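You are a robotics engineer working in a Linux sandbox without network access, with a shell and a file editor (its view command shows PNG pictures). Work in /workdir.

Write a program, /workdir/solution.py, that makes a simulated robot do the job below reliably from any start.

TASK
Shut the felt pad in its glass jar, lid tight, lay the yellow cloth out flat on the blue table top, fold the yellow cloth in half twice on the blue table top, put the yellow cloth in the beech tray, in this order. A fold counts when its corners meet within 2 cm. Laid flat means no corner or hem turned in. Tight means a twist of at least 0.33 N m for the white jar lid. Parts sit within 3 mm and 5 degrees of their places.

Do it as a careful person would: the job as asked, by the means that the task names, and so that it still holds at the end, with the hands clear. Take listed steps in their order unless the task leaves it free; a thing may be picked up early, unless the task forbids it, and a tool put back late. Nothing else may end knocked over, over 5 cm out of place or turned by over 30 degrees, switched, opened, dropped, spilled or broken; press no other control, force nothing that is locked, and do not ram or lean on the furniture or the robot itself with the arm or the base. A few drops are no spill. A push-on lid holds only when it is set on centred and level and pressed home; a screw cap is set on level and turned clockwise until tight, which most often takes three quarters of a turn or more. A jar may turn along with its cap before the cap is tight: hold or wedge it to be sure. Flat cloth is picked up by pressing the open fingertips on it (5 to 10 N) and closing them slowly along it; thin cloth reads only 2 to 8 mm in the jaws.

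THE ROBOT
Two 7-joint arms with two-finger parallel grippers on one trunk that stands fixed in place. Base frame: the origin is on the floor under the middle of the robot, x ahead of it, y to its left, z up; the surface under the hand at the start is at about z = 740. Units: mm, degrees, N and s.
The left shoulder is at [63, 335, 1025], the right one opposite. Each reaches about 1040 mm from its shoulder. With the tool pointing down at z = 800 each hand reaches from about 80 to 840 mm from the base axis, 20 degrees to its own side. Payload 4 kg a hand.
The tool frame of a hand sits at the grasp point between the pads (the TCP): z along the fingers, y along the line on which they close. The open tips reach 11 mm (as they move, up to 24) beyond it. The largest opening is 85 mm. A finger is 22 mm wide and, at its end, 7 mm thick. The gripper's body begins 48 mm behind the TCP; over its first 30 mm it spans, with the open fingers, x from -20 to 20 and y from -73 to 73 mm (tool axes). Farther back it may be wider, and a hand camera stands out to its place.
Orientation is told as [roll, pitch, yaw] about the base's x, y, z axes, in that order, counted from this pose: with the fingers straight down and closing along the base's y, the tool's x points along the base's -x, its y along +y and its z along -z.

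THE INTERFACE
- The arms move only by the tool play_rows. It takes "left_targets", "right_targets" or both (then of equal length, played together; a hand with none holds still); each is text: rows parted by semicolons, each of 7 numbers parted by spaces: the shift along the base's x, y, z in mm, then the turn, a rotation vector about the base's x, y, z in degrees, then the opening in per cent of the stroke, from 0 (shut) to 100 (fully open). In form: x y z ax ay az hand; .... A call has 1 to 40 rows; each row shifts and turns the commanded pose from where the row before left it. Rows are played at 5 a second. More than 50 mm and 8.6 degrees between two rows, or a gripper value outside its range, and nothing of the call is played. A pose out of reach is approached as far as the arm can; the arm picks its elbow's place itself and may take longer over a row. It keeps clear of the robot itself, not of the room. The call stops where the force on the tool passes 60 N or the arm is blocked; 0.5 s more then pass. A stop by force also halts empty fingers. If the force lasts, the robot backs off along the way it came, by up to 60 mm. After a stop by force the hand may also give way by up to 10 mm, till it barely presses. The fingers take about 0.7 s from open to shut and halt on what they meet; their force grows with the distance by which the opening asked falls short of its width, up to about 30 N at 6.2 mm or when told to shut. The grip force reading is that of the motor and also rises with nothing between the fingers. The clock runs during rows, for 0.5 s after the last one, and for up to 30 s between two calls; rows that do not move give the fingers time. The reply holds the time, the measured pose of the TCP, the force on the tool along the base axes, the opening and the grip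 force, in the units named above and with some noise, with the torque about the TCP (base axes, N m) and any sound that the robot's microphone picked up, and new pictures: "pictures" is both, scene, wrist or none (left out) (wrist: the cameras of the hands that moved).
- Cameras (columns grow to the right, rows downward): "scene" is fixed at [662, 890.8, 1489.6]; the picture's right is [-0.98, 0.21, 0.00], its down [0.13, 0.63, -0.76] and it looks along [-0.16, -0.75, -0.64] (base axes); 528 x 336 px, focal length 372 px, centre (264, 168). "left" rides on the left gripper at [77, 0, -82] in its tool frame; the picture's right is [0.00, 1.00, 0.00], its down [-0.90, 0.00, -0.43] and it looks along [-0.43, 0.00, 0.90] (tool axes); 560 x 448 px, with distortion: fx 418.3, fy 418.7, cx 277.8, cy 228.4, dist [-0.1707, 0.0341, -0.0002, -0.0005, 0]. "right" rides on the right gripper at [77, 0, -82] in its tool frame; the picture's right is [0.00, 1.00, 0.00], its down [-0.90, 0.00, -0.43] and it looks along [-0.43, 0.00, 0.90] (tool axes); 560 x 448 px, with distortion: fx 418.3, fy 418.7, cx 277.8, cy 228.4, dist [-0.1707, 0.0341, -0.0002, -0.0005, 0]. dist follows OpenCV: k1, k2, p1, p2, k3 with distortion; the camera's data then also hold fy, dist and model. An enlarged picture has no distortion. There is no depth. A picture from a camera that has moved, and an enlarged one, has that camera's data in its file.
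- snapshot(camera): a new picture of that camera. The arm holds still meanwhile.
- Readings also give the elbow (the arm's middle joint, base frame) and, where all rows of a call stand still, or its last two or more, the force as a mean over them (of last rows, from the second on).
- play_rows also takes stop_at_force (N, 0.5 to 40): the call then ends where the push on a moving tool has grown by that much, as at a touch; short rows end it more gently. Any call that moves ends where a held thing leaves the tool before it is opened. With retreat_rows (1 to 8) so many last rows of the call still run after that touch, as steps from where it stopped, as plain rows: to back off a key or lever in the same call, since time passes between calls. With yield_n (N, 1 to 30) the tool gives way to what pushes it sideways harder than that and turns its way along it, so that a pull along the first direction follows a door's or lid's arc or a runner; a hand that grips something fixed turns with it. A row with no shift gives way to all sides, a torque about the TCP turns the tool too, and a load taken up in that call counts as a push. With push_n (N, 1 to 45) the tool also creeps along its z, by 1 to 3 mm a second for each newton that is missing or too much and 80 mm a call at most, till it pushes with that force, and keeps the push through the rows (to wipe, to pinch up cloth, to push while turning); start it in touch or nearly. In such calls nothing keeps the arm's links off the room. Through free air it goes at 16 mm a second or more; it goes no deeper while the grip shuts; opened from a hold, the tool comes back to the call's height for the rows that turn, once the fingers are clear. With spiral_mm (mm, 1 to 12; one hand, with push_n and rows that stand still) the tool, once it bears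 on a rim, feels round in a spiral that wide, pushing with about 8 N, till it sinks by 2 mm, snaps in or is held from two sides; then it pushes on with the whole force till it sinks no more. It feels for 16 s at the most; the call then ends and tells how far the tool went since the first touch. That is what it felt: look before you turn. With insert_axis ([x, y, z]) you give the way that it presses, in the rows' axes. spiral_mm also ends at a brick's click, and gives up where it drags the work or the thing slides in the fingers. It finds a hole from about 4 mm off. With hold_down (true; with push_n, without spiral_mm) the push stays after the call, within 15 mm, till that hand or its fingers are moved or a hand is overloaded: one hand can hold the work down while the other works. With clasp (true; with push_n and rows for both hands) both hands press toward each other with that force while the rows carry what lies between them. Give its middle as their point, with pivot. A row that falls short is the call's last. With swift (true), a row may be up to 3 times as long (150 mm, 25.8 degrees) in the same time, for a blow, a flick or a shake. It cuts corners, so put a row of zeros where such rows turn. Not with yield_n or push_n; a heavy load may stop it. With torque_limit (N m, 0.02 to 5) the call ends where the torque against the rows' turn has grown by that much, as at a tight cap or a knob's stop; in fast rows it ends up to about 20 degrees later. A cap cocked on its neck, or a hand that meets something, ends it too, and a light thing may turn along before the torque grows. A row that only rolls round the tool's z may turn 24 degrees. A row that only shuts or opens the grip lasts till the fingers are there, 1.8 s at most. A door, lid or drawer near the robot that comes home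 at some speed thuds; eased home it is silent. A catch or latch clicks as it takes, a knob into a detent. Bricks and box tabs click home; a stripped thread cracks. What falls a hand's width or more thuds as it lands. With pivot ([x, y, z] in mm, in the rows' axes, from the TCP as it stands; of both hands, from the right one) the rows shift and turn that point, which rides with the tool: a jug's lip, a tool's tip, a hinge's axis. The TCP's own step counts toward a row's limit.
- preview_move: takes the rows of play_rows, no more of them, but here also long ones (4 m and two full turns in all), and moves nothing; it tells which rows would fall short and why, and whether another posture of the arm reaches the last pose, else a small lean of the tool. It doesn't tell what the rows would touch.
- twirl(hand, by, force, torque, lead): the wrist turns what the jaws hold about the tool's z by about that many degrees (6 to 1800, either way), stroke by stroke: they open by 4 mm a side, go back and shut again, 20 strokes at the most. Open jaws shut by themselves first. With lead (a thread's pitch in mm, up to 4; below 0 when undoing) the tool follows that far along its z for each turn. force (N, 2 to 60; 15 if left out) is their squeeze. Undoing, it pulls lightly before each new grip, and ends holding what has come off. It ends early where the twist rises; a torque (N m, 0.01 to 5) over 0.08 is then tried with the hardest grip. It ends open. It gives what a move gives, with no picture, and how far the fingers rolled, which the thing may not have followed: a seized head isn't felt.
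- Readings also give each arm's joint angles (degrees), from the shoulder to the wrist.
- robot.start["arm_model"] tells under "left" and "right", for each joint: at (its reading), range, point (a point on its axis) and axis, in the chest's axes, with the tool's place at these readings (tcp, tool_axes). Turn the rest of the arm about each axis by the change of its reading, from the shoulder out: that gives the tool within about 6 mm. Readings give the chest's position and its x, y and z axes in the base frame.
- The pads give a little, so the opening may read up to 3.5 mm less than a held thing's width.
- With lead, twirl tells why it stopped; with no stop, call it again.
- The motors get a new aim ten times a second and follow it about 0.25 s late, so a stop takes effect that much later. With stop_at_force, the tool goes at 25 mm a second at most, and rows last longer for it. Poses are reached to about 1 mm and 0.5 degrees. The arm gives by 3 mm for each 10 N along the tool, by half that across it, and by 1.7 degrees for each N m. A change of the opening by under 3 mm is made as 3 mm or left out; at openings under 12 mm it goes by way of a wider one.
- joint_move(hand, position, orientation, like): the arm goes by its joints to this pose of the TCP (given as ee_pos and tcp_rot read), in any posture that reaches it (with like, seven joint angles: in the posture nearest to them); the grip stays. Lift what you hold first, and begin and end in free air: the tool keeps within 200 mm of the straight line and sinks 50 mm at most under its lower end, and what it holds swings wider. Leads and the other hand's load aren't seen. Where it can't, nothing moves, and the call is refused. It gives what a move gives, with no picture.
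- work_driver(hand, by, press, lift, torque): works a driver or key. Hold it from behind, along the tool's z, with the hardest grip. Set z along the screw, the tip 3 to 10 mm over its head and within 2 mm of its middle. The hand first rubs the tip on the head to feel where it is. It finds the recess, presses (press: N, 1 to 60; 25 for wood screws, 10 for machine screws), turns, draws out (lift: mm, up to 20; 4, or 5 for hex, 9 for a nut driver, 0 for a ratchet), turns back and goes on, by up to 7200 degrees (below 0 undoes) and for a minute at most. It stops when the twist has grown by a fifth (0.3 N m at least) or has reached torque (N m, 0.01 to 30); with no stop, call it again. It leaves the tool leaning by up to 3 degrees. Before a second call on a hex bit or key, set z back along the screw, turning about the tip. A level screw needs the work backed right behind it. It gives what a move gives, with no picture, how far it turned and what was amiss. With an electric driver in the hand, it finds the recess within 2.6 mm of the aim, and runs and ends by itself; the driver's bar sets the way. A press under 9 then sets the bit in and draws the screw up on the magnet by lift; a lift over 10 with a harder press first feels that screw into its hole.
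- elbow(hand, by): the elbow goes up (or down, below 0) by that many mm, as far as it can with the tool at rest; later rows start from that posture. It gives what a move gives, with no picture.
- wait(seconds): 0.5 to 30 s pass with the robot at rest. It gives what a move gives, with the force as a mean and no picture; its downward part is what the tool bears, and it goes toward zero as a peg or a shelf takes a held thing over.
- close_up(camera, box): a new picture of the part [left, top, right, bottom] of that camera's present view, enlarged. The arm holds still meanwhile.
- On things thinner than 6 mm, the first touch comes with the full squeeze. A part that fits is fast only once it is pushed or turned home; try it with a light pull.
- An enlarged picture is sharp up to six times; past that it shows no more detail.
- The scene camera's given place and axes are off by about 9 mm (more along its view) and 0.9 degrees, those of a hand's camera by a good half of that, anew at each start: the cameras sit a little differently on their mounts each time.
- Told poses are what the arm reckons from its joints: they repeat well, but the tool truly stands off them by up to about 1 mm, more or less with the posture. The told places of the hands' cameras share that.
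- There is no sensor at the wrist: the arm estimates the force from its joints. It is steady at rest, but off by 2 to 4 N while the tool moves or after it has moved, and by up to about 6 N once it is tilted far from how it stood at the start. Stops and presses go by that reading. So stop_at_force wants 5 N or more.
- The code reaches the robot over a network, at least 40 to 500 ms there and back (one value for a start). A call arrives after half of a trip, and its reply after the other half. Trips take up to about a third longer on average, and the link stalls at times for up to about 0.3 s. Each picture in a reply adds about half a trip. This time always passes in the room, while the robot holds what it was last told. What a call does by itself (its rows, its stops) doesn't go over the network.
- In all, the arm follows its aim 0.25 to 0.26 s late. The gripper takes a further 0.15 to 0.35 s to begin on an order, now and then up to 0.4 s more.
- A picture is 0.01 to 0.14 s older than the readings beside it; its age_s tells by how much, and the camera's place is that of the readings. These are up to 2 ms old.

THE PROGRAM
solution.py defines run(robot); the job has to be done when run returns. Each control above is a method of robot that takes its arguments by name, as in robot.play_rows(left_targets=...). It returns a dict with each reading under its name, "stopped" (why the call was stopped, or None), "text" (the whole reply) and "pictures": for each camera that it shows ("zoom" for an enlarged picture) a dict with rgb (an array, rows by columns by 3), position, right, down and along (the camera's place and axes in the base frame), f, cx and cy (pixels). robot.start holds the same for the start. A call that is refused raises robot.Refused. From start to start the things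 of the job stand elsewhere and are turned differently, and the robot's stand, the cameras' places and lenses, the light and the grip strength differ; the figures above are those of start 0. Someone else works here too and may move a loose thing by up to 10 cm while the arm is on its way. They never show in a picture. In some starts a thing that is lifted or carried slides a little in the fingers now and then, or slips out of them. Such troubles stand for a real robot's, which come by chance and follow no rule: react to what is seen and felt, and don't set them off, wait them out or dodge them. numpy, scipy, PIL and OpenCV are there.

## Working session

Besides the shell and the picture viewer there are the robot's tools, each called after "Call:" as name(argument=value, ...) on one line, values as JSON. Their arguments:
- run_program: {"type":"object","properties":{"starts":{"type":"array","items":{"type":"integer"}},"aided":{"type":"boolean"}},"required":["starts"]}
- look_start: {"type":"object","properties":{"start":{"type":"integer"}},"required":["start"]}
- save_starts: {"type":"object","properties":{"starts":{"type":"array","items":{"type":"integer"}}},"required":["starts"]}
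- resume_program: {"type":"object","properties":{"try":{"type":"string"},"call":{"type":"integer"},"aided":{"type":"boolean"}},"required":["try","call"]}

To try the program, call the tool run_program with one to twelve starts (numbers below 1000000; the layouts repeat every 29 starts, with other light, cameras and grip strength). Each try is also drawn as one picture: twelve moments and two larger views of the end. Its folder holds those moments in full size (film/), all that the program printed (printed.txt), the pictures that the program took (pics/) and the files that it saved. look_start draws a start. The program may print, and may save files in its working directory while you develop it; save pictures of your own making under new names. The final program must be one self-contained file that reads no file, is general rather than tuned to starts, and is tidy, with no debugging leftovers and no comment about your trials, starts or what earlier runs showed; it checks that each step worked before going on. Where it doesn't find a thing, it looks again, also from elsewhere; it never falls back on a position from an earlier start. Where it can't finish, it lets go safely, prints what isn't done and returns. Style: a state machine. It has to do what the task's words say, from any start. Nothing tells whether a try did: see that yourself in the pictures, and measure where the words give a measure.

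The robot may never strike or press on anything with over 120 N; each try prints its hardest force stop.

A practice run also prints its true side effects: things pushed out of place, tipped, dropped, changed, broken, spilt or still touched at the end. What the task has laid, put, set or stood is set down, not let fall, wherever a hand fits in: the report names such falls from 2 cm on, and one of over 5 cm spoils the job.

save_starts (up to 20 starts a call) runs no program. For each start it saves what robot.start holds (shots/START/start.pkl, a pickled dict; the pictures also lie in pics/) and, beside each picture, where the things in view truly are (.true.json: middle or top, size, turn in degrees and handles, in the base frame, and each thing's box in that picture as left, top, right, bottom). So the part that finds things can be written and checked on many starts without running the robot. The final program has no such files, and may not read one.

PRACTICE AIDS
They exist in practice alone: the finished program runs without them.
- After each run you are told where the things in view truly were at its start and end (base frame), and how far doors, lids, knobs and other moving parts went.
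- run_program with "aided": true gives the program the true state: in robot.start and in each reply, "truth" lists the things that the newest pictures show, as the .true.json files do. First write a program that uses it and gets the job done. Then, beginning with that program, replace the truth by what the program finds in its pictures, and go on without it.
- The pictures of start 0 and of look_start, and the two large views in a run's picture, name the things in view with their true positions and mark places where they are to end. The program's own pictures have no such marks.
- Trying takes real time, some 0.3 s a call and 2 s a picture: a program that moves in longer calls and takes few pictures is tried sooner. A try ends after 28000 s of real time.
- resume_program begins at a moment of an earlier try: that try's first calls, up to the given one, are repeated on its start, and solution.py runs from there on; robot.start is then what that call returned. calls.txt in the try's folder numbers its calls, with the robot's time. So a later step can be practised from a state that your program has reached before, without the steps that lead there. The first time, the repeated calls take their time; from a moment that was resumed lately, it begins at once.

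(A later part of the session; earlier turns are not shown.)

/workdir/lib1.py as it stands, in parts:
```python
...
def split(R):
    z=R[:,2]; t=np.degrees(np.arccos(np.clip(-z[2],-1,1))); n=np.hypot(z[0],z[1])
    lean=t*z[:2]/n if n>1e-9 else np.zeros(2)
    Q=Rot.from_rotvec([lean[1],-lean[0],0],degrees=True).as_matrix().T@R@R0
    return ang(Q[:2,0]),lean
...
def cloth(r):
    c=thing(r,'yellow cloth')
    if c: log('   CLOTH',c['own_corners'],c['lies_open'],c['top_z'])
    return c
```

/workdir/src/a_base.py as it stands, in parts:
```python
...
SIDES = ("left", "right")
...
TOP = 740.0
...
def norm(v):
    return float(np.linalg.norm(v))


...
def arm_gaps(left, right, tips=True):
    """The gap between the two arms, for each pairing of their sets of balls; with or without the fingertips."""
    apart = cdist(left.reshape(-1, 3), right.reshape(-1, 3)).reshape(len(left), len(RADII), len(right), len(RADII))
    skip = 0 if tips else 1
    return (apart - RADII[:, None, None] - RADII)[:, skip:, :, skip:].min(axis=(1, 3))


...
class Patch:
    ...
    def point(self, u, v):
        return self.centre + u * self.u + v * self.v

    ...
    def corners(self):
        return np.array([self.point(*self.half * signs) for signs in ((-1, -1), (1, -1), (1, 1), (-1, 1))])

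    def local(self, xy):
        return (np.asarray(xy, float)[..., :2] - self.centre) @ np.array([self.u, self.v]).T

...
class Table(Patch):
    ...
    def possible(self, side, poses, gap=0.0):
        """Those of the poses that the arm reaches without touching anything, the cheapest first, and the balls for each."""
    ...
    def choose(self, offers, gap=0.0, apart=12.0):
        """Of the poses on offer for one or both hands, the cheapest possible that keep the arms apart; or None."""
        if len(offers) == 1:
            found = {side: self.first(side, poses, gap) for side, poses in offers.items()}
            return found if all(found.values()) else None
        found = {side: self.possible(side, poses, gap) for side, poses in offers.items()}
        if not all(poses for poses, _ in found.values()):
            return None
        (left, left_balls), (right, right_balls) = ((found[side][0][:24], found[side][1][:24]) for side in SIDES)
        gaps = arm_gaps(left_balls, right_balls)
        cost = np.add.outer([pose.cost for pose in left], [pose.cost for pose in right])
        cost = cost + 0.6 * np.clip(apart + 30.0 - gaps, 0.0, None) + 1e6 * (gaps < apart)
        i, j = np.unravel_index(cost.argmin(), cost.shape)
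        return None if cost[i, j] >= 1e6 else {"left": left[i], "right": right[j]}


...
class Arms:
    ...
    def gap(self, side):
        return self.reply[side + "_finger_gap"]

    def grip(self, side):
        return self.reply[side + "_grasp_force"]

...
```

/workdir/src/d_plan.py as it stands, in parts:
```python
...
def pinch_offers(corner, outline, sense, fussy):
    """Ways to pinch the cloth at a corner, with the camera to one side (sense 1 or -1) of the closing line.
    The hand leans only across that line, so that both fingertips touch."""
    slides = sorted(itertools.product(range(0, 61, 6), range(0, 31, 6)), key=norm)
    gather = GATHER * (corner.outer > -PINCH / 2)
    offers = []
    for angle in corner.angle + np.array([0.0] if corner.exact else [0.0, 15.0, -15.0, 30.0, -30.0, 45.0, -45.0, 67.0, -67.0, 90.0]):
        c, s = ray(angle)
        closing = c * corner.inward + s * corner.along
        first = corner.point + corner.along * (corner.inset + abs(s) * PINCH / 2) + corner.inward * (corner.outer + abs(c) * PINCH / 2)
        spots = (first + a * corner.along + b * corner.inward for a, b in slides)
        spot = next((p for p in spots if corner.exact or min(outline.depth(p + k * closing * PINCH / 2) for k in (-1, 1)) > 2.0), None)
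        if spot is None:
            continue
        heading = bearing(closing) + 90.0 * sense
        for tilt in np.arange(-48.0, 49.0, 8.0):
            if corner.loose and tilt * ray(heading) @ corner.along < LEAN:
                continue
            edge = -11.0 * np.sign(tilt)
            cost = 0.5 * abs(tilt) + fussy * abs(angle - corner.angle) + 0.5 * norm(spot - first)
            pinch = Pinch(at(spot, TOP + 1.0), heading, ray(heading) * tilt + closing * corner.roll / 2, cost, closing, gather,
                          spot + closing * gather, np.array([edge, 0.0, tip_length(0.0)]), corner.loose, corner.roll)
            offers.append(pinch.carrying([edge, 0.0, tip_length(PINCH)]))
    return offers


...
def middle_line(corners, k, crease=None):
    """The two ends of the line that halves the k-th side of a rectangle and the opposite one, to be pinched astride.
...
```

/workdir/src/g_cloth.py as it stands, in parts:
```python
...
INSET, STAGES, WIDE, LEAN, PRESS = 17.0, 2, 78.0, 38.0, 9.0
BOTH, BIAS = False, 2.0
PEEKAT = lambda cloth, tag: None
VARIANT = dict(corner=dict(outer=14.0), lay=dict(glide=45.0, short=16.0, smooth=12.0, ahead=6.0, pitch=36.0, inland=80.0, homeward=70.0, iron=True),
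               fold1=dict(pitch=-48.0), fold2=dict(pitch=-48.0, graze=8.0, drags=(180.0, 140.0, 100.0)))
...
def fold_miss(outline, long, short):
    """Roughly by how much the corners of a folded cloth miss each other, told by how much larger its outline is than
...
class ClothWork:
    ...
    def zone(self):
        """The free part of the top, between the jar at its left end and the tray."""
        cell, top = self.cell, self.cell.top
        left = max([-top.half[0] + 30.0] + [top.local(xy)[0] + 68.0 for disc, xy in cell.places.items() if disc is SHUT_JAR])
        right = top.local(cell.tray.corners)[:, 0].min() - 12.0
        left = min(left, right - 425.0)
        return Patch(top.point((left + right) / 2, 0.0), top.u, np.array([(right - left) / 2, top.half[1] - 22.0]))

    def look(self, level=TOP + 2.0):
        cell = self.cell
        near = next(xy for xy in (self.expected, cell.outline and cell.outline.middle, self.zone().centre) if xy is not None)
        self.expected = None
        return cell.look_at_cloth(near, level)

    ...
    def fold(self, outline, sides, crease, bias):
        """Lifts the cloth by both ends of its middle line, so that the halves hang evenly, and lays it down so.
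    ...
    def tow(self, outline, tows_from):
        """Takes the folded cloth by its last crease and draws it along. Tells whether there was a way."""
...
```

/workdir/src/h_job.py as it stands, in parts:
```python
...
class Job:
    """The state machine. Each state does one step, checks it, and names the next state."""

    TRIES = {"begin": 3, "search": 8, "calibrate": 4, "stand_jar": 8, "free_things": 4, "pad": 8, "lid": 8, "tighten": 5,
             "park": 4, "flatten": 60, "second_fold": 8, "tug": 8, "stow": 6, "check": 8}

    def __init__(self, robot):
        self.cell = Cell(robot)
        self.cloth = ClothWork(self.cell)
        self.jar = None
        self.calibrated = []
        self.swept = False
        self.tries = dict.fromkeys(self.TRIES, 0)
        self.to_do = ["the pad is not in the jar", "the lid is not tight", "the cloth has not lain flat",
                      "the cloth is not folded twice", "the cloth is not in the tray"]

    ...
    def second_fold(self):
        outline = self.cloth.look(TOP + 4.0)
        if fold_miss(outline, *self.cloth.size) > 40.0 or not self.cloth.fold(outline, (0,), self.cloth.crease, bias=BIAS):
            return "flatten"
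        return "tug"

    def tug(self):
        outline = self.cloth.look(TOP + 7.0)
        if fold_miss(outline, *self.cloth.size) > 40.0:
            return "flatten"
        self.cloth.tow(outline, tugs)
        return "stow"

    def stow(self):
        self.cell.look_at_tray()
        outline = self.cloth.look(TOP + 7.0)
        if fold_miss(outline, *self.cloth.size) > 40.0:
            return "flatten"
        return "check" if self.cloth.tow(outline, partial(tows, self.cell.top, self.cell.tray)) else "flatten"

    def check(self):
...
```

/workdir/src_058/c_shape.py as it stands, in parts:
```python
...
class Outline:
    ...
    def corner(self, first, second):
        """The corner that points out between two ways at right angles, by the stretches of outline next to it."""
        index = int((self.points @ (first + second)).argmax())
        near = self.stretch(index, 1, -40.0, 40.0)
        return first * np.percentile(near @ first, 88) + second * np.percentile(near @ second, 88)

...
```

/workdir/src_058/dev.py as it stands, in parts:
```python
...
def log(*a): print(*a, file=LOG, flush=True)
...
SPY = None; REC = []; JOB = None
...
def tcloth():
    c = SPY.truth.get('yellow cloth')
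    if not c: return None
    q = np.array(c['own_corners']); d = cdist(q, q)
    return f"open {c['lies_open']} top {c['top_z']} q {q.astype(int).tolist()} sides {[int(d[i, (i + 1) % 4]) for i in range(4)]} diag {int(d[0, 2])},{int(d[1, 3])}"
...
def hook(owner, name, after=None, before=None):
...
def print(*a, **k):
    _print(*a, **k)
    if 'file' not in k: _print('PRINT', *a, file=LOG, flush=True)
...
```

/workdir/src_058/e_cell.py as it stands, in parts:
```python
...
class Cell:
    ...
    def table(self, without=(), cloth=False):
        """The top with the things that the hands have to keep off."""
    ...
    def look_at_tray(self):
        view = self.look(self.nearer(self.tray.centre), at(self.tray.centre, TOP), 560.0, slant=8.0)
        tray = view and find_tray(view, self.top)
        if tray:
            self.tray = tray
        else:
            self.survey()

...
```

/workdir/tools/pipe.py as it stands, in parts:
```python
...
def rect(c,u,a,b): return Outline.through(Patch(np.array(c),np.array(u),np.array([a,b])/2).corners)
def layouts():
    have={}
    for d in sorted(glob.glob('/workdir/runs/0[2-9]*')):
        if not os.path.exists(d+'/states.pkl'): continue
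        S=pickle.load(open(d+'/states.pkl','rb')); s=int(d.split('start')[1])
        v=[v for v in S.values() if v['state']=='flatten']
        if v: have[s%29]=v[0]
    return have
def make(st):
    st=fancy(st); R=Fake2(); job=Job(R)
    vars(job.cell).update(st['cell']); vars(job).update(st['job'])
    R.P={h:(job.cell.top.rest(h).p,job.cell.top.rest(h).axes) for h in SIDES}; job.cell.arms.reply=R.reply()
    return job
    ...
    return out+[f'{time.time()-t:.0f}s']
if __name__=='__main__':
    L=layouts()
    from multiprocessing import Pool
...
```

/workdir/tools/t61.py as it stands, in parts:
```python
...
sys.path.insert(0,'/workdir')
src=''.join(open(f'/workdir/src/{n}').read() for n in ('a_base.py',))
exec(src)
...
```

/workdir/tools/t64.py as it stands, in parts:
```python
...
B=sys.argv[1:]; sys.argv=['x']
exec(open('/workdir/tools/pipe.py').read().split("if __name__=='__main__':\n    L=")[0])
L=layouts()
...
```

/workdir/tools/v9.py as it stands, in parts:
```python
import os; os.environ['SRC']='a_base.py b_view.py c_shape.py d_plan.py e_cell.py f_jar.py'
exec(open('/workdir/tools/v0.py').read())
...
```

```bash
cd /workdir && cat > tools/t65.py <<'E'
import sys
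B=sys.argv[1:]; sys.argv=['x']
exec(open('/workdir/tools/pipe.py').read().split("if __name__=='__main__':\n    L=")[0])
L=layouts()
for k in map(int,B):
    job=make(L[k]); c=job.cloth; T=job.cell.top; Z=c.zone(); table=job.cell.table(); right=T.local(Z.centre)[0]+Z.half[0]
    for dims in ((347,376),(376,347)):
      O=rect(T.point(right-dims[0]/2,-19),T.u,*dims); cs=O.corners()
      kk=[kk for kk in (0,1) if abs(middle_line(cs,kk)[0].along@T.v)>.9][0]
      ends=sorted(middle_line(cs,kk),key=lambda x:T.local(x.point)[1])
      for ang in (0,10,20,-10,-20):
        near=replace(ends[0],angle=ang); res=[]
        for sr in (1,-1):
            R,Rb=table.possible('right',pinch_offers(near,O,sr,1.),50)
            for sl in (1,-1):
                Lp,Lb=table.possible('left',pinch_offers(ends[1],O,sl,1.),50)
                if R and Lp:
                    g=arm_gaps(Lb,Rb); i,j=np.unravel_index(g.argmax(),g.shape); res.append((round(g.max()),round(norm(R[j].lean)),round(norm(Lp[i].lean))))
        print(k,dims,T.local(near.point).astype(int),ang,res)
E
OMP_NUM_THREADS=1 python tools/t65.py 10 15 24
```

```text
10 (347, 376) [-120 -207] 0 [(10, 24, 32), (10, 24, 32), (10, 24, 32), (10, 24, 32)]
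10 (347, 376) [-120 -207] 10 [(39, 48, 16), (39, 48, 24), (39, 48, 16), (39, 48, 24)]
10 (347, 376) [-120 -207] 20 [(77, 48, 16), (77, 48, 24), (77, 48, 16), (77, 48, 24)]
10 (347, 376) [-120 -207] -10 [(-14, 32, 24), (-14, 32, 24), (-14, 32, 24), (-14, 32, 24)]
10 (347, 376) [-120 -207] -20 []
10 (376, 347) [-134 -192] 0 [(1, 32, 24), (1, 32, 24), (1, 32, 24), (1, 32, 24)]
10 (376, 347) [-134 -192] 10 [(30, 40, 16), (30, 40, 24), (30, 40, 16), (30, 40, 24)]
10 (376, 347) [-134 -192] 20 [(66, 48, 16), (66, 48, 24), (66, 48, 16), (66, 48, 24)]
10 (376, 347) [-134 -192] -10 [(-31, 40, 16), (-31, 40, 24), (-31, 40, 16), (-31, 40, 24)]
10 (376, 347) [-134 -192] -20 []
15 (347, 376) [ -57 -207] 0 [(101, 48, 16), (101, 48, 8), (101, 48, 16), (101, 48, 8)]
15 (347, 376) [ -57 -207] 10 [(139, 48, 16), (139, 48, 8), (139, 48, 16), (139, 48, 8)]
15 (347, 376) [ -57 -207] 20 [(174, 48, 16), (174, 48, 8)]
15 (347, 376) [ -57 -207] -10 [(63, 48, 16), (63, 48, 8), (63, 48, 16), (63, 48, 8)]
15 (347, 376) [ -57 -207] -20 [(39, 24, 24), (39, 24, 24), (39, 24, 24), (39, 24, 24)]
15 (376, 347) [ -71 -192] 0 [(89, 48, 16), (89, 48, 8), (89, 48, 16), (89, 48, 8)]
15 (376, 347) [ -71 -192] 10 [(127, 48, 16), (127, 48, 8), (127, 48, 16), (127, 48, 8)]
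15 (376, 347) [ -71 -192] 20 [(162, 48, 16), (162, 48, 8)]
15 (376, 347) [ -71 -192] -10 [(54, 40, 24), (54, 40, 24), (54, 40, 24), (54, 40, 24)]
15 (376, 347) [ -71 -192] -20 [(31, 32, 24), (31, 32, 24), (31, 32, 24), (31, 32, 24)]
24 (347, 376) [-133 -207] 0 [(73, 48, 16), (73, 48, 8), (73, 48, 16), (73, 48, 8)]
24 (347, 376) [-133 -207] 10 [(112, 48, 16), (112, 48, 8), (112, 48, 16), (112, 48, 8)]
24 (347, 376) [-133 -207] 20 [(149, 48, 16), (149, 48, 8)]
24 (347, 376) [-133 -207] -10 [(43, 32, 24), (43, 32, 24), (43, 32, 24), (43, 32, 24)]
24 (347, 376) [-133 -207] -20 [(23, 24, 24), (23, 24, 24), (23, 24, 24), (23, 24, 24)]
24 (376, 347) [-148 -192] 0 [(62, 48, 16), (62, 48, 16), (62, 48, 16), (62, 48, 16)]
24 (376, 347) [-148 -192] 10 [(100, 48, 16), (100, 48, 16), (100, 48, 16), (100, 48, 16)]
24 (376, 347) [-148 -192] 20 [(137, 48, 16), (137, 48, 16)]
24 (376, 347) [-148 -192] -10 [(35, 32, 24), (35, 32, 24), (35, 32, 24), (35, 32, 24)]
24 (376, 347) [-148 -192] -20 [(13, 32, 24), (13, 32, 24), (13, 32, 24), (13, 32, 24)]
```

```bash
cd /workdir && python - <<'E'
import sys
sys.path.insert(0,'/workdir/tools'); from ed import *
sub('d_plan.py',"np.array([0.0] if corner.exact else [0.0, 15.0,","np.array([0.0, 9.0, -9.0] if corner.exact else [0.0, 15.0,")
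sub('d_plan.py',"cost = 0.5 * abs(tilt) + fussy * abs(angle - corner.angle) +","cost = 0.5 * abs(tilt) + (6.0 if corner.exact else fussy) * abs(angle - corner.angle) +")
sub('a_base.py',"(found[side][0][:24], found[side][1][:24])","(found[side][0][:28], found[side][1][:28])")
sub('h_job.py','''        if fold_miss(outline, *self.cloth.size) > 40.0 or not self.cloth.fold(outline, (0,), self.cloth.crease, bias=BIAS):
            return "flatten"
        return "tug"

    def tug(self):
        outline = self.cloth.look(TOP + 7.0)
        if fold_miss(outline, *self.cloth.size) > 40.0:
            return "flatten"
        self.cloth.tow(outline, tugs)
        return "stow"

    def stow(self):
        self.cell.look_at_tray()
        outline = self.cloth.look(TOP + 7.0)
        if fold_miss(outline, *self.cloth.size) > 40.0:
            return "flatten"
        return "check" if self.cloth.tow(outline, partial(tows, self.cell.top, self.cell.tray)) else "flatten"
''','''        if fold_miss(outline, *self.cloth.size) > MISS[0] or not self.cloth.fold(outline, (0,), self.cloth.crease, bias=BIAS):
            return "flatten"
        self.tugged = False
        return "stow"

    def stow(self):
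        self.cell.look_at_tray()
        outline = self.cloth.look(TOP + 7.0)
        if fold_miss(outline, *self.cloth.size) > MISS[1]:
            return "flatten"
        if self.cloth.tow(outline, partial(tows, self.cell.top, self.cell.tray)):
            return "check"
        if self.tugged or not self.cloth.tow(outline, tugs):
            return "flatten"
        self.tugged = True
        return "stow"
''')
sub('h_job.py','fold_miss(outline, *self.cloth.size) > 40.0:','fold_miss(outline, *self.cloth.size) > MISS[2]:')
sub('h_job.py','"second_fold": 8, "tug": 8, "stow": 6,','"second_fold": 12, "stow": 16,')
sub('h_job.py','self.swept = False\n        self.tries','self.swept = self.tugged = False\n        self.tries')
sub('g_cloth.py','BOTH, BIAS = False, 2.0\n','BOTH, BIAS = False, 2.0\nMISS = [14.0, 30.0, 30.0]\n')
E
tools/b.sh dev.py; OMP_NUM_THREADS=1 python tools/pipe.py
```

```text
2196 solution.py
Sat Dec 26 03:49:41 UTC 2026
 0 z539 [I9 358 t90 w0 c159 @[-259    0]] [I0 358 t90 w90 c35 @[ -91 -173]] F1 [I9 354 t-0 w90 c62 @[ -90 -150]] [I9 146 t-0 w0 c122 @[-178 -126]] tilt [0, 40] direct 12 stow 13s
 1 z543 [I9 329 t90 w0 c170 @[-263    0]] [I0 326 t91 w90 c81 @[ -79 -214]] F1 [I9 325 t-0 w90 c75 @[ -71 -154]] [I9 160 t0 w0 c97 @[-164  -60]] tilt [40, 0] direct 12 stow 17s
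 2 z522 [I9 358 t90 w0 c183 @[-253    0]] [I0 355 t91 w90 c93 @[ -89 -210]] F1 [I9 354 t-0 w90 c79 @[-125 -210]] [I9 146 t0 w0 c115 @[-206  -61]] tilt [40, 0] direct 4 stow 15s
 3 z559 [I9 329 t-90 w-180 c187 @[ 26 -25]] [I9 326 t-91 w90 c107 @[ -71 -214]] F1 [I0 325 t-0 w90 c83 @[-116 -214]] [I0 160 t22 w22 c176 @[-153  -59]] tilt [0, 40] direct 8 stow 20s
 4 z545 [I9 347 t-90 w-180 c188 @[  0 -25]] [I0 358 t-90 w90 c101 @[ -85 -214]] F1 [I9 325 t-90 w90 c128 @[-127 -214]] [160 t22 w22 c163 @[-161  -58]] tilt [40, 0] direct 4 stow 10s
 5 z526 [I9 329 t90 w0 c160 @[-274  -23]] [I0 329 t90 w90 c34 @[ -94 -188]] F1 [I9 325 t-0 w90 c64 @[ -86 -153]] [I9 160 t0 w0 c152 @[-171   59]] tilt [0, 40] direct 16 stow 15s
 6 z541 [I9 358 t-90 w-180 c167 @[1 0]] [I9 356 t-90 w90 c77 @[-126 -219]] F1 [I0 354 t-0 w90 c75 @[-126 -153]] [I0 146 t0 w0 c92 @[-174  -66]] tilt [40, 0] direct 4 stow 15s
 7 z469 [I9 329 t90 w0 c140 @[-307  -24]] [I0 328 t90 w90 c37 @[-164 -187]] F1 [I9 325 t0 w90 c57 @[-164 -153]] [I9 160 t22 w22 c160 @[-233   -6]] tilt [0, 40] direct 16 stow 16s
 8 z434 [I9 358 t-90 w-180 c192 @[-22   0]] [I0 358 t-90 w90 c141 @[-171 -206]] F1 [I9 354 t-0 w90 c71 @[-171 -206]] [I9 146 t45 w45 c217 @[-202  -74]] tilt [0, 40] direct 12 stow 15s
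 9 z520 [I9 329 t90 w0 c148 @[-275    0]] [I0 328 t90 w90 c20 @[ -97 -187]] F1 [I9 325 t-0 w90 c57 @[ -89 -152]] [I9 160 t22 w22 c144 @[-190    1]] tilt [0, 40] direct 15 stow 15s
10 z445 [I0 355 t-89 w-180 c371 @[-20 -19]] [I9 357 t0 w0 c214 @[-297  -19]] F1 [I9 350 t90 w90 c264 @[-134 -147]] [I9 145 t22 w22 c242 @[-266  -53]] tilt [0, 40] direct 8 stow 17s
11 z504 [I9 317 t-90 w-180 c198 @[  3 -26]] [I9 328 t0 w-180 c151 @[  3 -26]] F1 [I9 325 t-90 w90 c129 @[-178 -215]] [I9 160 t0 w0 c125 @[-211 -121]] tilt [40, 0] direct 4 stow 12s
12 z539 [I9 358 t90 w0 c197 @[-209  -28]] [I0 356 t90 w90 c102 @[ -91 -217]] F1 [I9 354 t-0 w90 c79 @[-131 -217]] [I9 146 t0 w0 c119 @[-178 -130]] tilt [40, 16] direct 8 stow 20s
13 z451 [I9 329 t90 w0 c183 @[-327  -24]] [I0 328 t90 w90 c68 @[-164 -213]] F1 [I9 325 t-0 w90 c71 @[-164 -213]] [I9 160 t45 w45 c175 @[-162    2]] tilt [0, 40] direct 4 stow 16s
14 z544 [I9 358 t-90 w-180 c204 @[  1 -24]] [I9 347 t0 w-180 c232 @[  1 -24]] F1 [I9 325 t0 w90 c91 @[ -78 -213]] [I0 160 t0 w0 c141 @[-171  -59]] tilt [0, 40] direct 11 stow 24s
15 z512 [I9 307 t89 w0 c258 @[-282  -22]] [I9 328 t-0 w0 c189 @[-282  -22]] F1 [I9 325 t90 w90 c161 @[ -98 -211]] [I0 160 t23 w22 c192 @[-193  -56]] tilt [0, 40] direct 8 stow 19s
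16 z487 [I9 328 t88 w0 c275 @[-278  -20]] [I9 358 t0 w0 c197 @[-278  -20]] F1 [I0 354 t90 w90 c159 @[-150 -209]] [I9 146 t0 w0 c174 @[-243    0]] tilt [0, 40] direct 8 stow 16s
17 z464 [I9 329 t-90 w-180 c205 @[ -6 -25]] [I0 321 t-0 w90 c59 @[-169 -214]] F1 [I9 325 t0 w90 c75 @[-169 -214]] [I9 160 t0 w0 c128 @[-261 -120]] tilt [0, 40] direct 12 stow 23s
18 z456 [I9 358 t-90 w-180 c203 @[-37 -23]] [I9 347 t0 w-180 c229 @[-37 -23]] F1 [I0 325 t-0 w90 c93 @[-165 -212]] [I0 160 t-0 w0 c161 @[-254 -118]] tilt [0, 40] direct 12 stow 19s
19 z452 [I9 329 t90 w0 c149 @[-331    0]] [I0 329 t90 w90 c15 @[-168 -188]] F1 [I9 325 t-0 w90 c57 @[-168 -152]] [I9 160 t0 w-180 c180 @[-82   0]] tilt [0, 40] direct 0 stow 12s
20 z545 [I9 358 t90 w0 c139 @[-254    0]] [I0 358 t90 w90 c20 @[-125 -173]] F1 [I9 354 t0 w90 c57 @[-125 -149]] [I9 146 t0 w0 c116 @[-173   63]] tilt [0, 40] direct 12 stow 13s
21 z531 [I9 329 t90 w0 c140 @[-286  -29]] [I0 329 t90 w90 c15 @[-143 -188]] F1 [I9 354 t90 w90 c49 @[-143 -152]] [I9 146 t22 w22 c121 @[-209   -1]] tilt [0, 40] direct 16 stow 13s
22 z435 [I9 328 t-88 w-180 c287 @[-26 -22]] [I9 358 t0 w-180 c243 @[-26 -22]] F1 [I0 354 t-90 w90 c185 @[-175 -211]] [I9 146 t0 w0 c153 @[-293 -124]] tilt [40, 0] direct 4 stow 15s
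23 z450 [I9 329 t90 w0 c182 @[-331  -23]] [I0 329 t90 w90 c62 @[-168 -212]] F1 [I9 325 t0 w90 c70 @[-168 -212]] [I9 160 t22 w22 c173 @[-228   -6]] tilt [0, 40] direct 14 stow 15s
24 z429 [I9 328 t88 w0 c278 @[-322  -20]] [I9 358 t0 w0 c204 @[-322  -20]] F1 [I0 354 t90 w90 c158 @[-174 -209]] [I9 146 t0 w0 c188 @[-288    0]] tilt [0, 40] direct 8 stow 15s
25 z467 [I9 328 t90 w0 c158 @[-305  -26]] [I0 328 t90 w90 c37 @[-162 -188]] F1 [I9 325 t0 w90 c66 @[-162 -154]] [I9 160 t45 w45 c180 @[-160    2]] tilt [0, 40] direct 12 stow 11s
26 z527 [I9 358 t90 w0 c167 @[-260    0]] [I0 356 t90 w90 c68 @[ -94 -212]] F1 [I9 354 t-0 w90 c75 @[-131 -149]] [I9 146 t23 w22 c175 @[-193  -44]] tilt [0, 40] direct 8 stow 13s
27 z575 [I9 328 t90 w0 c155 @[-253  -25]] [I0 329 t90 w90 c41 @[ -61 -188]] F1 [I9 325 t0 w90 c60 @[ -53 -154]] [I9 160 t0 w0 c92 @[-162  -60]] tilt [40, 0] direct 12 stow 13s
```

```bash
cd /workdir && cat > src/exp17.py <<'E'

STOP = lambda name, clock: name == 'flatten' and clock > 1150
MODE = dict(tags=(), pics=(), name='')
def PEEKAT(c, tag):
    A = c.arms
    if tag not in MODE['tags'] + MODE['pics']: return
    if tag in MODE['pics']:
        ims = [SPY.snapshot(camera=s)['pictures'][s]['rgb'][:, :, ::-1] for s in SIDES]
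        cv2.imwrite(f'my_{SPY.n:03d}_{tag}_{MODE["name"]}.png', np.vstack(ims))
    else: SPY.snapshot(camera='scene')
    log('   now', tag, *[f"{s[0]} {A.gap(s)}/{A.grip(s):.0f}" for s in SIDES], tcloth())
hook(Job, 'flatten', before=lambda job: MODE.update(tags=('ironed',), pics=(), name='fl'))
hook(Job, 'second_fold', before=lambda job: MODE.update(tags=('half', 'landed'), pics=('shut', 'hung'), name='f2'))
hook(Job, 'stow', before=lambda job: MODE.update(tags=('half', 'shut', 'opened'), pics=(), name='st'))
E
tools/b.sh dev.py exp17.py
```

```text
2210 solution.py
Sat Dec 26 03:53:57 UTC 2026
```

Call:
run_program(starts=[97,102,109,98,101,105,355,87,88,92,95,112], aided=true)

```text
start 97: the program ran to its end; ended at 1153 s after 605 calls; force stops 0; side effects: none; picture: runs/062_start97/film.png
truly, at the start (base frame, mm): glass jar middle [376.0, 822.0, 770.0], turned 17.0 degrees; felt pad middle [342.0, 448.0, 752.0], turned -150.0 degrees; white jar lid middle [282.0, 733.0, 747.0], turned -102.0 degrees; yellow cloth middle [511.0, 524.0, 763.0], its own corners [[494.0, 505.0, 741.0], [559.0, 387.0, 741.0], [627.0, 573.0, 741.0], [461.0, 667.0, 741.0]], 26% lying open; blue table top top [559.0, 502.0, 740.0], turned 135.0 degrees; cloth tray top [730.0, 332.0, 746.0], turned -76.0 degrees
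truly, at the end (base frame, mm): glass jar middle [101.0, 690.0, 770.0], turned -46.0 degrees; white jar lid middle [101.0, 690.0, 796.0], turned -131.0 degrees; yellow cloth middle [489.0, 560.0, 745.0], its own corners [[249.0, 561.0, 750.0], [412.0, 395.0, 743.0], [677.0, 566.0, 741.0], [527.0, 769.0, 741.0]], 73% lying open; blue table top top [559.0, 502.0, 740.0], turned 135.0 degrees; cloth tray top [730.0, 332.0, 746.0], turned -76.0 degrees; beech tray middle [730.0, 332.0, 757.0], turned -76.0 degrees
flatten: the cloth can't be laid at this span
flatten: stopped in row 22 (left hand): the arm was blocked (arm near the other arm); the commanded pose is now the measured one

start 102: the program ran to its end; ended at 702 s after 281 calls; force stops 1, the hardest at 60 N; side effects: none; picture: runs/062_start102/film.png
truly, at the start (base frame, mm): glass jar middle [159.0, 629.0, 770.0], turned 78.0 degrees; felt pad middle [351.0, 616.0, 752.0], turned -75.0 degrees; white jar lid middle [333.0, 722.0, 747.0], turned -162.0 degrees; yellow cloth middle [565.0, 472.0, 767.0], its own corners [[554.0, 461.0, 741.0], [570.0, 348.0, 741.0], [662.0, 471.0, 741.0], [575.0, 584.0, 743.0]], 19% lying open; blue table top top [594.0, 467.0, 740.0], turned 135.0 degrees; cloth tray top [827.0, 309.0, 746.0], turned -56.0 degrees; short maple divider middle [-90.0, 747.0, 769.0], turned -45.0 degrees; red wedge middle [-47.0, 922.0, 752.0], turned -45.0 degrees; short maple divider middle [-111.0, 769.0, 769.0], turned -45.0 degrees; short maple divider middle [-132.0, 790.0, 769.0], turned -45.0 degrees; short maple divider middle [-153.0, 811.0, 769.0], turned -45.0 degrees
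truly, at the end (base frame, mm): glass jar middle [142.0, 665.0, 770.0], turned -13.0 degrees; white jar lid middle [142.0, 665.0, 796.0], turned -139.0 degrees; yellow cloth middle [830.0, 315.0, 750.0], its own corners [[714.0, 334.0, 749.0], [739.0, 332.0, 750.0], [704.0, 338.0, 748.0], [711.0, 331.0, 747.0]], 26% lying open; blue table top top [594.0, 467.0, 740.0], turned 135.0 degrees; cloth tray top [827.0, 309.0, 746.0], turned -56.0 degrees
The job is done.

start 109: the program ran to its end; ended at 1189 s after 526 calls; force stops 0; side effects: none; picture: runs/062_start109/film.png
truly, at the start (base frame, mm): glass jar middle [807.0, -257.0, 770.0], turned 23.0 degrees; felt pad middle [638.0, -223.0, 752.0], turned 146.0 degrees; white jar lid middle [573.0, -348.0, 747.0], turned -24.0 degrees; yellow cloth middle [555.0, -550.0, 768.0], its own corners [[562.0, -530.0, 741.0], [435.0, -508.0, 741.0], [547.0, -660.0, 775.0], [704.0, -529.0, 763.0]], 21% lying open; cloth tray top [400.0, -677.0, 746.0], turned -122.0 degrees; beech tray middle [400.0, -677.0, 757.0], turned -122.0 degrees
truly, at the end (base frame, mm): glass jar middle [763.0, -94.0, 770.0], turned -61.0 degrees; white jar lid middle [763.0, -94.0, 796.0], turned -10.0 degrees; yellow cloth middle [624.0, -511.0, 752.0], its own corners [[579.0, -545.0, 741.0], [741.0, -375.0, 773.0], [507.0, -477.0, 755.0], [718.0, -536.0, 744.0]], 42% lying open; blue table top top [573.0, -559.0, 740.0], turned 45.0 degrees; cloth tray top [400.0, -677.0, 746.0], turned -122.0 degrees; beech tray middle [400.0, -677.0, 757.0], turned -122.0 degrees
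flatten: the fingers caught no cloth
flatten: the fingers caught no cloth
flatten: the fingers caught no cloth
flatten: the fingers caught no cloth
flatten: the fingers caught no cloth

start 98: the program ran to its end; ended at 517 s after 221 calls; force stops 0; side effects: none; picture: runs/062_start98/film.png
truly, at the start (base frame, mm): glass jar middle [520.0, -343.0, 770.0], turned -46.0 degrees; felt pad middle [613.0, -231.0, 752.0], turned 45.0 degrees; white jar lid middle [638.0, -448.0, 747.0], turned 46.0 degrees; yellow cloth middle [412.0, -560.0, 766.0], its own corners [[394.0, -544.0, 741.0], [275.0, -571.0, 741.0], [464.0, -671.0, 741.0], [557.0, -535.0, 741.0]], 21% lying open; blue table top top [431.0, -559.0, 740.0], turned 45.0 degrees; cloth tray top [186.0, -709.0, 746.0], turned -120.0 degrees; beech tray middle [186.0, -709.0, 757.0], turned -120.0 degrees
truly, at the end (base frame, mm): glass jar middle [618.0, -90.0, 770.0], turned -139.0 degrees; white jar lid middle [618.0, -90.0, 796.0], turned 54.0 degrees; yellow cloth middle [189.0, -702.0, 751.0], its own corners [[167.0, -589.0, 751.0], [180.0, -583.0, 752.0], [145.0, -588.0, 748.0], [160.0, -581.0, 747.0]], 27% lying open; blue table top top [431.0, -559.0, 740.0], turned 45.0 degrees; cloth tray top [186.0, -709.0, 746.0], turned -120.0 degrees
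The job is done.

start 101: the program ran to its end; ended at 1154 s after 456 calls; force stops 0; side effects: none; picture: runs/062_start101/film.png
truly, at the start (base frame, mm): glass jar middle [724.0, 261.0, 770.0], turned 117.0 degrees; felt pad middle [502.0, 148.0, 752.0], turned -169.0 degrees; white jar lid middle [620.0, 305.0, 747.0], turned 122.0 degrees; yellow cloth middle [693.0, 32.0, 761.0], its own corners [[663.0, 40.0, 741.0], [612.0, -66.0, 741.0], [771.0, 5.0, 741.0], [724.0, 128.0, 741.0]], 26% lying open; blue table top top [700.0, 10.0, 740.0], turned 90.0 degrees; cloth tray top [737.0, -285.0, 746.0], turned -83.0 degrees; beech tray middle [737.0, -285.0, 757.0], turned -83.0 degrees
truly, at the end (base frame, mm): glass jar middle [496.0, 462.0, 770.0], turned 39.0 degrees; white jar lid middle [496.0, 462.0, 796.0], turned 103.0 degrees; yellow cloth middle [693.0, 186.0, 743.0], its own corners [[701.0, 32.0, 750.0], [823.0, -11.0, 746.0], [843.0, 357.0, 745.0], [603.0, 386.0, 748.0]], 72% lying open; blue table top top [700.0, 10.0, 740.0], turned 90.0 degrees; cloth tray top [737.0, -285.0, 746.0], turned -83.0 degrees; beech tray middle [737.0, -285.0, 757.0], turned -83.0 degrees
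flatten: the fingers caught no cloth
flatten: the fingers caught no cloth

start 105: the program ran to its end; ended at 1118 s after 519 calls; force stops 0; side effects: none; picture: runs/062_start105/film.png
truly, at the start (base frame, mm): glass jar middle [627.0, 198.0, 770.0], turned 30.0 degrees; felt pad middle [692.0, 379.0, 752.0], turned -119.0 degrees; white jar lid middle [562.0, 338.0, 747.0], turned 50.0 degrees; yellow cloth middle [664.0, -6.0, 765.0], its own corners [[647.0, 24.0, 741.0], [545.0, -84.0, 741.0], [741.0, -75.0, 741.0], [822.0, 83.0, 741.0]], 28% lying open; cloth tray top [672.0, -291.0, 746.0], turned -56.0 degrees; short maple divider middle [415.0, 642.0, 769.0], turned -90.0 degrees; beech tray middle [672.0, -291.0, 757.0], turned -56.0 degrees
truly, at the end (base frame, mm): glass jar middle [505.0, 420.0, 770.0], turned -42.0 degrees; white jar lid middle [505.0, 420.0, 796.0], turned 57.0 degrees; yellow cloth middle [672.0, -297.0, 751.0], its own corners [[558.0, -271.0, 757.0], [554.0, -274.0, 747.0], [550.0, -263.0, 748.0], [557.0, -266.0, 750.0]], 26% lying open; blue table top top [700.0, -40.0, 740.0], turned 90.0 degrees; cloth tray top [672.0, -291.0, 746.0], turned -56.0 degrees; short maple divider middle [415.0, 642.0, 769.0], turned -90.0 degrees; short maple divider middle [415.0, 672.0, 769.0], turned -90.0 degrees; short maple divider middle [415.0, 702.0, 769.0], turned -90.0 degrees; short maple divider middle [415.0, 732.0, 769.0], turned -90.0 degrees; slotted holder middle [415.0, 732.0, 750.0], turned -90.0 degrees; short maple divider middle [415.0, 762.0, 769.0], turned -90.0 degrees; short maple divider middle [415.0, 792.0, 769.0], turned -90.0 degrees; red wedge middle [569.0, 735.0, 752.0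], turned -90.0 degrees; short maple divider middle [415.0, 822.0, 769.0], turned -90.0 degrees
lid: the lid did not sit level on the jar
flatten: the fingers caught no cloth
flatten: the fingers caught no cloth
The job is done.

start 355: the program ran to its end; ended at 1192 s after 522 calls; force stops 1, the hardest at 60 N; side effects: none; picture: runs/062_start355/film.png
truly, at the start (base frame, mm): glass jar middle [381.0, 299.0, 770.0], turned 128.0 degrees; felt pad middle [298.0, 364.0, 752.0], turned 154.0 degrees; white jar lid middle [493.0, 299.0, 747.0], turned -155.0 degrees; yellow cloth middle [469.0, 27.0, 766.0], its own corners [[457.0, 13.0, 741.0], [423.0, -101.0, 741.0], [555.0, -61.0, 741.0], [531.0, 160.0, 741.0]], 27% lying open; blue table top top [500.0, -40.0, 740.0], turned 90.0 degrees; cloth tray top [421.0, -255.0, 746.0], turned -93.0 degrees; beech tray middle [421.0, -255.0, 757.0], turned -93.0 degrees
truly, at the end (base frame, mm): glass jar middle [306.0, 419.0, 770.0], turned 54.0 degrees; white jar lid middle [306.0, 419.0, 796.0], turned -153.0 degrees; yellow cloth middle [503.0, 85.0, 742.0], its own corners [[341.0, -112.0, 741.0], [298.0, 235.0, 741.0], [664.0, 278.0, 741.0], [673.0, -50.0, 750.0]], 93% lying open; blue table top top [500.0, -40.0, 740.0], turned 90.0 degrees; cloth tray top [421.0, -255.0, 746.0], turned -93.0 degrees; beech tray middle [421.0, -255.0, 757.0], turned -93.0 degrees
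lid: the lid does not show where it was
flatten: stopped in row 2 (left hand): the force on the tool passed its limit at 60 N (the readings are from after the stop); the commanded pose is now the measured one

start 87: the program ran to its end; ended at 526 s after 236 calls; force stops 0; side effects: none; picture: runs/062_start87/film.png
truly, at the start (base frame, mm): glass jar middle [453.0, 191.0, 770.0], turned -68.0 degrees; felt pad middle [549.0, 279.0, 752.0], turned -8.0 degrees; white jar lid middle [563.0, 424.0, 747.0], turned -176.0 degrees; yellow cloth middle [593.0, 35.0, 763.0], its own corners [[574.0, 23.0, 741.0], [547.0, -93.0, 741.0], [671.0, 83.0, 741.0], [580.0, 193.0, 741.0]], 27% lying open; blue table top top [600.0, 10.0, 740.0], turned 90.0 degrees; cloth tray top [573.0, -310.0, 746.0], turned -62.0 degrees; beech tray middle [573.0, -310.0, 757.0], turned -62.0 degrees
truly, at the end (base frame, mm): glass jar middle [403.0, 470.0, 770.0], turned -125.0 degrees; white jar lid middle [403.0, 470.0, 796.0], turned -172.0 degrees; yellow cloth middle [565.0, -286.0, 751.0], its own corners [[466.0, -233.0, 784.0], [463.0, -264.0, 752.0], [459.0, -238.0, 763.0], [464.0, -235.0, 778.0]], 27% lying open; blue table top top [600.0, 10.0, 740.0], turned 90.0 degrees; cloth tray top [573.0, -310.0, 746.0], turned -62.0 degrees; short maple divider middle [315.0, 692.0, 769.0], turned -90.0 degrees; short maple divider middle [315.0, 722.0, 769.0], turned -90.0 degrees; short maple divider middle [315.0, 752.0, 769.0], turned -90.0 degrees; short maple divider middle [315.0, 782.0, 769.0], turned -90.0 degrees; red wedge middle [469.0, 785.0, 752.0], turned -90.0 degrees; slotted holder middle [315.0, 782.0, 750.0], turned -90.0 degrees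; short maple divider middle [315.0, 812.0, 769.0], turned -90.0 degrees
The job is done.

start 88: the program ran to its end; ended at 573 s after 238 calls; force stops 0; side effects: none; picture: runs/062_start88/film.png
truly, at the start (base frame, mm): glass jar middle [484.0, 370.0, 770.0], turned 10.0 degrees; felt pad middle [564.0, 238.0, 752.0], turned -35.0 degrees; white jar lid middle [613.0, 140.0, 747.0], turned 20.0 degrees; yellow cloth middle [601.0, -11.0, 762.0], its own corners [[583.0, 0.0, 741.0], [535.0, -122.0, 741.0], [710.0, -72.0, 741.0], [640.0, 126.0, 741.0]], 26% lying open; blue table top top [650.0, -90.0, 740.0], turned 90.0 degrees; cloth tray top [565.0, -375.0, 746.0], turned -89.0 degrees; beech tray middle [565.0, -375.0, 757.0], turned -89.0 degrees
truly, at the end (base frame, mm): glass jar middle [483.0, 369.0, 770.0], turned -102.0 degrees; white jar lid middle [483.0, 369.0, 796.0], turned 37.0 degrees; yellow cloth middle [562.0, -383.0, 750.0], its own corners [[486.0, -276.0, 749.0], [474.0, -310.0, 751.0], [473.0, -314.0, 754.0], [478.0, -287.0, 747.0]], 27% lying open; blue table top top [650.0, -90.0, 740.0], turned 90.0 degrees; cloth tray top [565.0, -375.0, 746.0], turned -89.0 degrees; short maple divider middle [365.0, 592.0, 769.0], turned -90.0 degrees; short maple divider middle [365.0, 622.0, 769.0], turned -90.0 degrees; short maple divider middle [365.0, 652.0, 769.0], turned -90.0 degrees; short maple divider middle [365.0, 682.0, 769.0], turned -90.0 degrees; short maple divider middle [365.0, 712.0, 769.0], turned -90.0 degrees; slotted holder middle [365.0, 682.0, 750.0], turned -90.0 degrees; red wedge middle [519.0, 685.0, 752.0], turned -90.0 degrees; short maple divider middle [365.0, 742.0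, 769.0], turned -90.0 degrees; short maple divider middle [365.0, 772.0, 769.0], turned -90.0 degrees
The job is done.

start 92: the program ran to its end; ended at 660 s after 289 calls; force stops 0; side effects: none; picture: runs/062_start92/film.png
truly, at the start (base frame, mm): glass jar middle [706.0, 251.0, 770.0], turned 171.0 degrees; felt pad middle [463.0, 374.0, 752.0], turned -146.0 degrees; white jar lid middle [563.0, 424.0, 747.0], turned -58.0 degrees; yellow cloth middle [631.0, 142.0, 766.0], its own corners [[628.0, 128.0, 741.0], [583.0, 27.0, 741.0], [718.0, 101.0, 741.0], [662.0, 266.0, 741.0]], 19% lying open; blue table top top [600.0, 10.0, 740.0], turned 90.0 degrees; cloth tray top [596.0, -304.0, 746.0], turned -117.0 degrees; beech tray middle [596.0, -304.0, 757.0], turned -117.0 degrees
truly, at the end (base frame, mm): glass jar middle [747.0, 479.0, 770.0], turned 35.0 degrees; white jar lid middle [747.0, 479.0, 796.0], turned -77.0 degrees; yellow cloth middle [593.0, -297.0, 751.0], its own corners [[565.0, -181.0, 749.0], [550.0, -187.0, 749.0], [532.0, -190.0, 747.0], [571.0, -179.0, 748.0]], 27% lying open; blue table top top [600.0, 10.0, 740.0], turned 90.0 degrees; cloth tray top [596.0, -304.0, 746.0], turned -117.0 degrees; short maple divider middle [315.0, 692.0, 769.0], turned -90.0 degrees; short maple divider middle [315.0, 722.0, 769.0], turned -90.0 degrees; short maple divider middle [315.0, 752.0, 769.0], turned -90.0 degrees; short maple divider middle [315.0, 782.0, 769.0], turned -90.0 degrees; red wedge middle [469.0, 785.0, 752.0], turned -90.0 degrees; short maple divider middle [315.0, 812.0, 769.0], turned -90.0 degrees
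The job is done.

start 95: the program ran to its end; ended at 532 s after 240 calls; force stops 0; side effects: none; picture: runs/062_start95/film.png
truly, at the start (base frame, mm): glass jar middle [503.0, 168.0, 770.0], turned 102.0 degrees; felt pad middle [654.0, 224.0, 752.0], turned 84.0 degrees; white jar lid middle [718.0, 323.0, 747.0], turned -39.0 degrees; yellow cloth middle [637.0, -18.0, 764.0], its own corners [[617.0, -6.0, 741.0], [516.0, -67.0, 741.0], [696.0, -61.0, 747.0], [750.0, 44.0, 741.0]], 23% lying open; blue table top top [650.0, -40.0, 740.0], turned 90.0 degrees; cloth tray top [702.0, -265.0, 746.0], turned -65.0 degrees; short maple divider middle [365.0, 642.0, 769.0], turned -90.0 degrees; short maple divider middle [365.0, 672.0, 769.0], turned -90.0 degrees; short maple divider middle [365.0, 702.0, 769.0], turned -90.0 degrees; short maple divider middle [365.0, 732.0, 769.0], turned -90.0 degrees; short maple divider middle [365.0, 762.0, 769.0], turned -90.0 degrees; slotted holder middle [365.0, 732.0, 750.0], turned -90.0 degrees; short maple divider middle [365.0, 792.0, 769.0], turned -90.0 degrees; short maple divider middle [365.0, 822.0, 769.0], turned -90.0 degrees; red wedge middle [519.0, 735.0, 752.0], turned -90.0 degrees
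truly, at the end (base frame, mm): glass jar middle [442.0, 425.0, 770.0], turned 36.0 degrees; white jar lid middle [442.0, 425.0, 796.0], turned -35.0 degrees; yellow cloth middle [695.0, -254.0, 749.0], its own corners [[586.0, -212.0, 747.0], [585.0, -212.0, 753.0], [579.0, -205.0, 751.0], [581.0, -205.0, 749.0]], 27% lying open; blue table top top [650.0, -40.0, 740.0], turned 90.0 degrees; cloth tray top [702.0, -265.0, 746.0], turned -65.0 degrees
The job is done.

start 112: the program ran to its end; ended at 678 s after 318 calls; force stops 0; side effects: none; picture: runs/062_start112/film.png
truly, at the start (base frame, mm): glass jar middle [502.0, 249.0, 770.0], turned 66.0 degrees; felt pad middle [769.0, 145.0, 752.0], turned 118.0 degrees; white jar lid middle [513.0, 352.0, 747.0], turned 101.0 degrees; yellow cloth middle [663.0, 55.0, 765.0], its own corners [[645.0, 51.0, 741.0], [613.0, -58.0, 741.0], [743.0, 5.0, 741.0], [687.0, 208.0, 741.0]], 20% lying open; blue table top top [600.0, -40.0, 740.0], turned 90.0 degrees; cloth tray top [613.0, -296.0, 746.0], turned -124.0 degrees; beech tray middle [613.0, -296.0, 757.0], turned -124.0 degrees; short maple divider middle [315.0, 642.0, 769.0], turned -90.0 degrees
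truly, at the end (base frame, mm): glass jar middle [404.0, 438.0, 770.0], turned -3.0 degrees; white jar lid middle [404.0, 438.0, 796.0], turned 79.0 degrees; yellow cloth middle [610.0, -302.0, 750.0], its own corners [[602.0, -174.0, 749.0], [577.0, -189.0, 749.0], [572.0, -190.0, 749.0], [584.0, -187.0, 749.0]], 28% lying open; blue table top top [600.0, -40.0, 740.0], turned 90.0 degrees; cloth tray top [613.0, -296.0, 746.0], turned -124.0 degrees; short maple divider middle [315.0, 642.0, 769.0], turned -90.0 degrees; short maple divider middle [315.0, 672.0, 769.0], turned -90.0 degrees; short maple divider middle [315.0, 702.0, 769.0], turned -90.0 degrees; short maple divider middle [315.0, 732.0, 769.0], turned -90.0 degrees; red wedge middle [469.0, 735.0, 752.0], turned -90.0 degrees; slotted holder middle [315.0, 732.0, 750.0], turned -90.0 degrees; short maple divider middle [315.0, 762.0, 769.0], turned -90.0 degrees; short maple divider middle [315.0, 792.0, 769.0], turned -90.0 degrees; short maple divider middle [315.0, 822.0, 769.0], turned -90.0 degrees
flatten: the fingers caught no cloth
The job is done.
```

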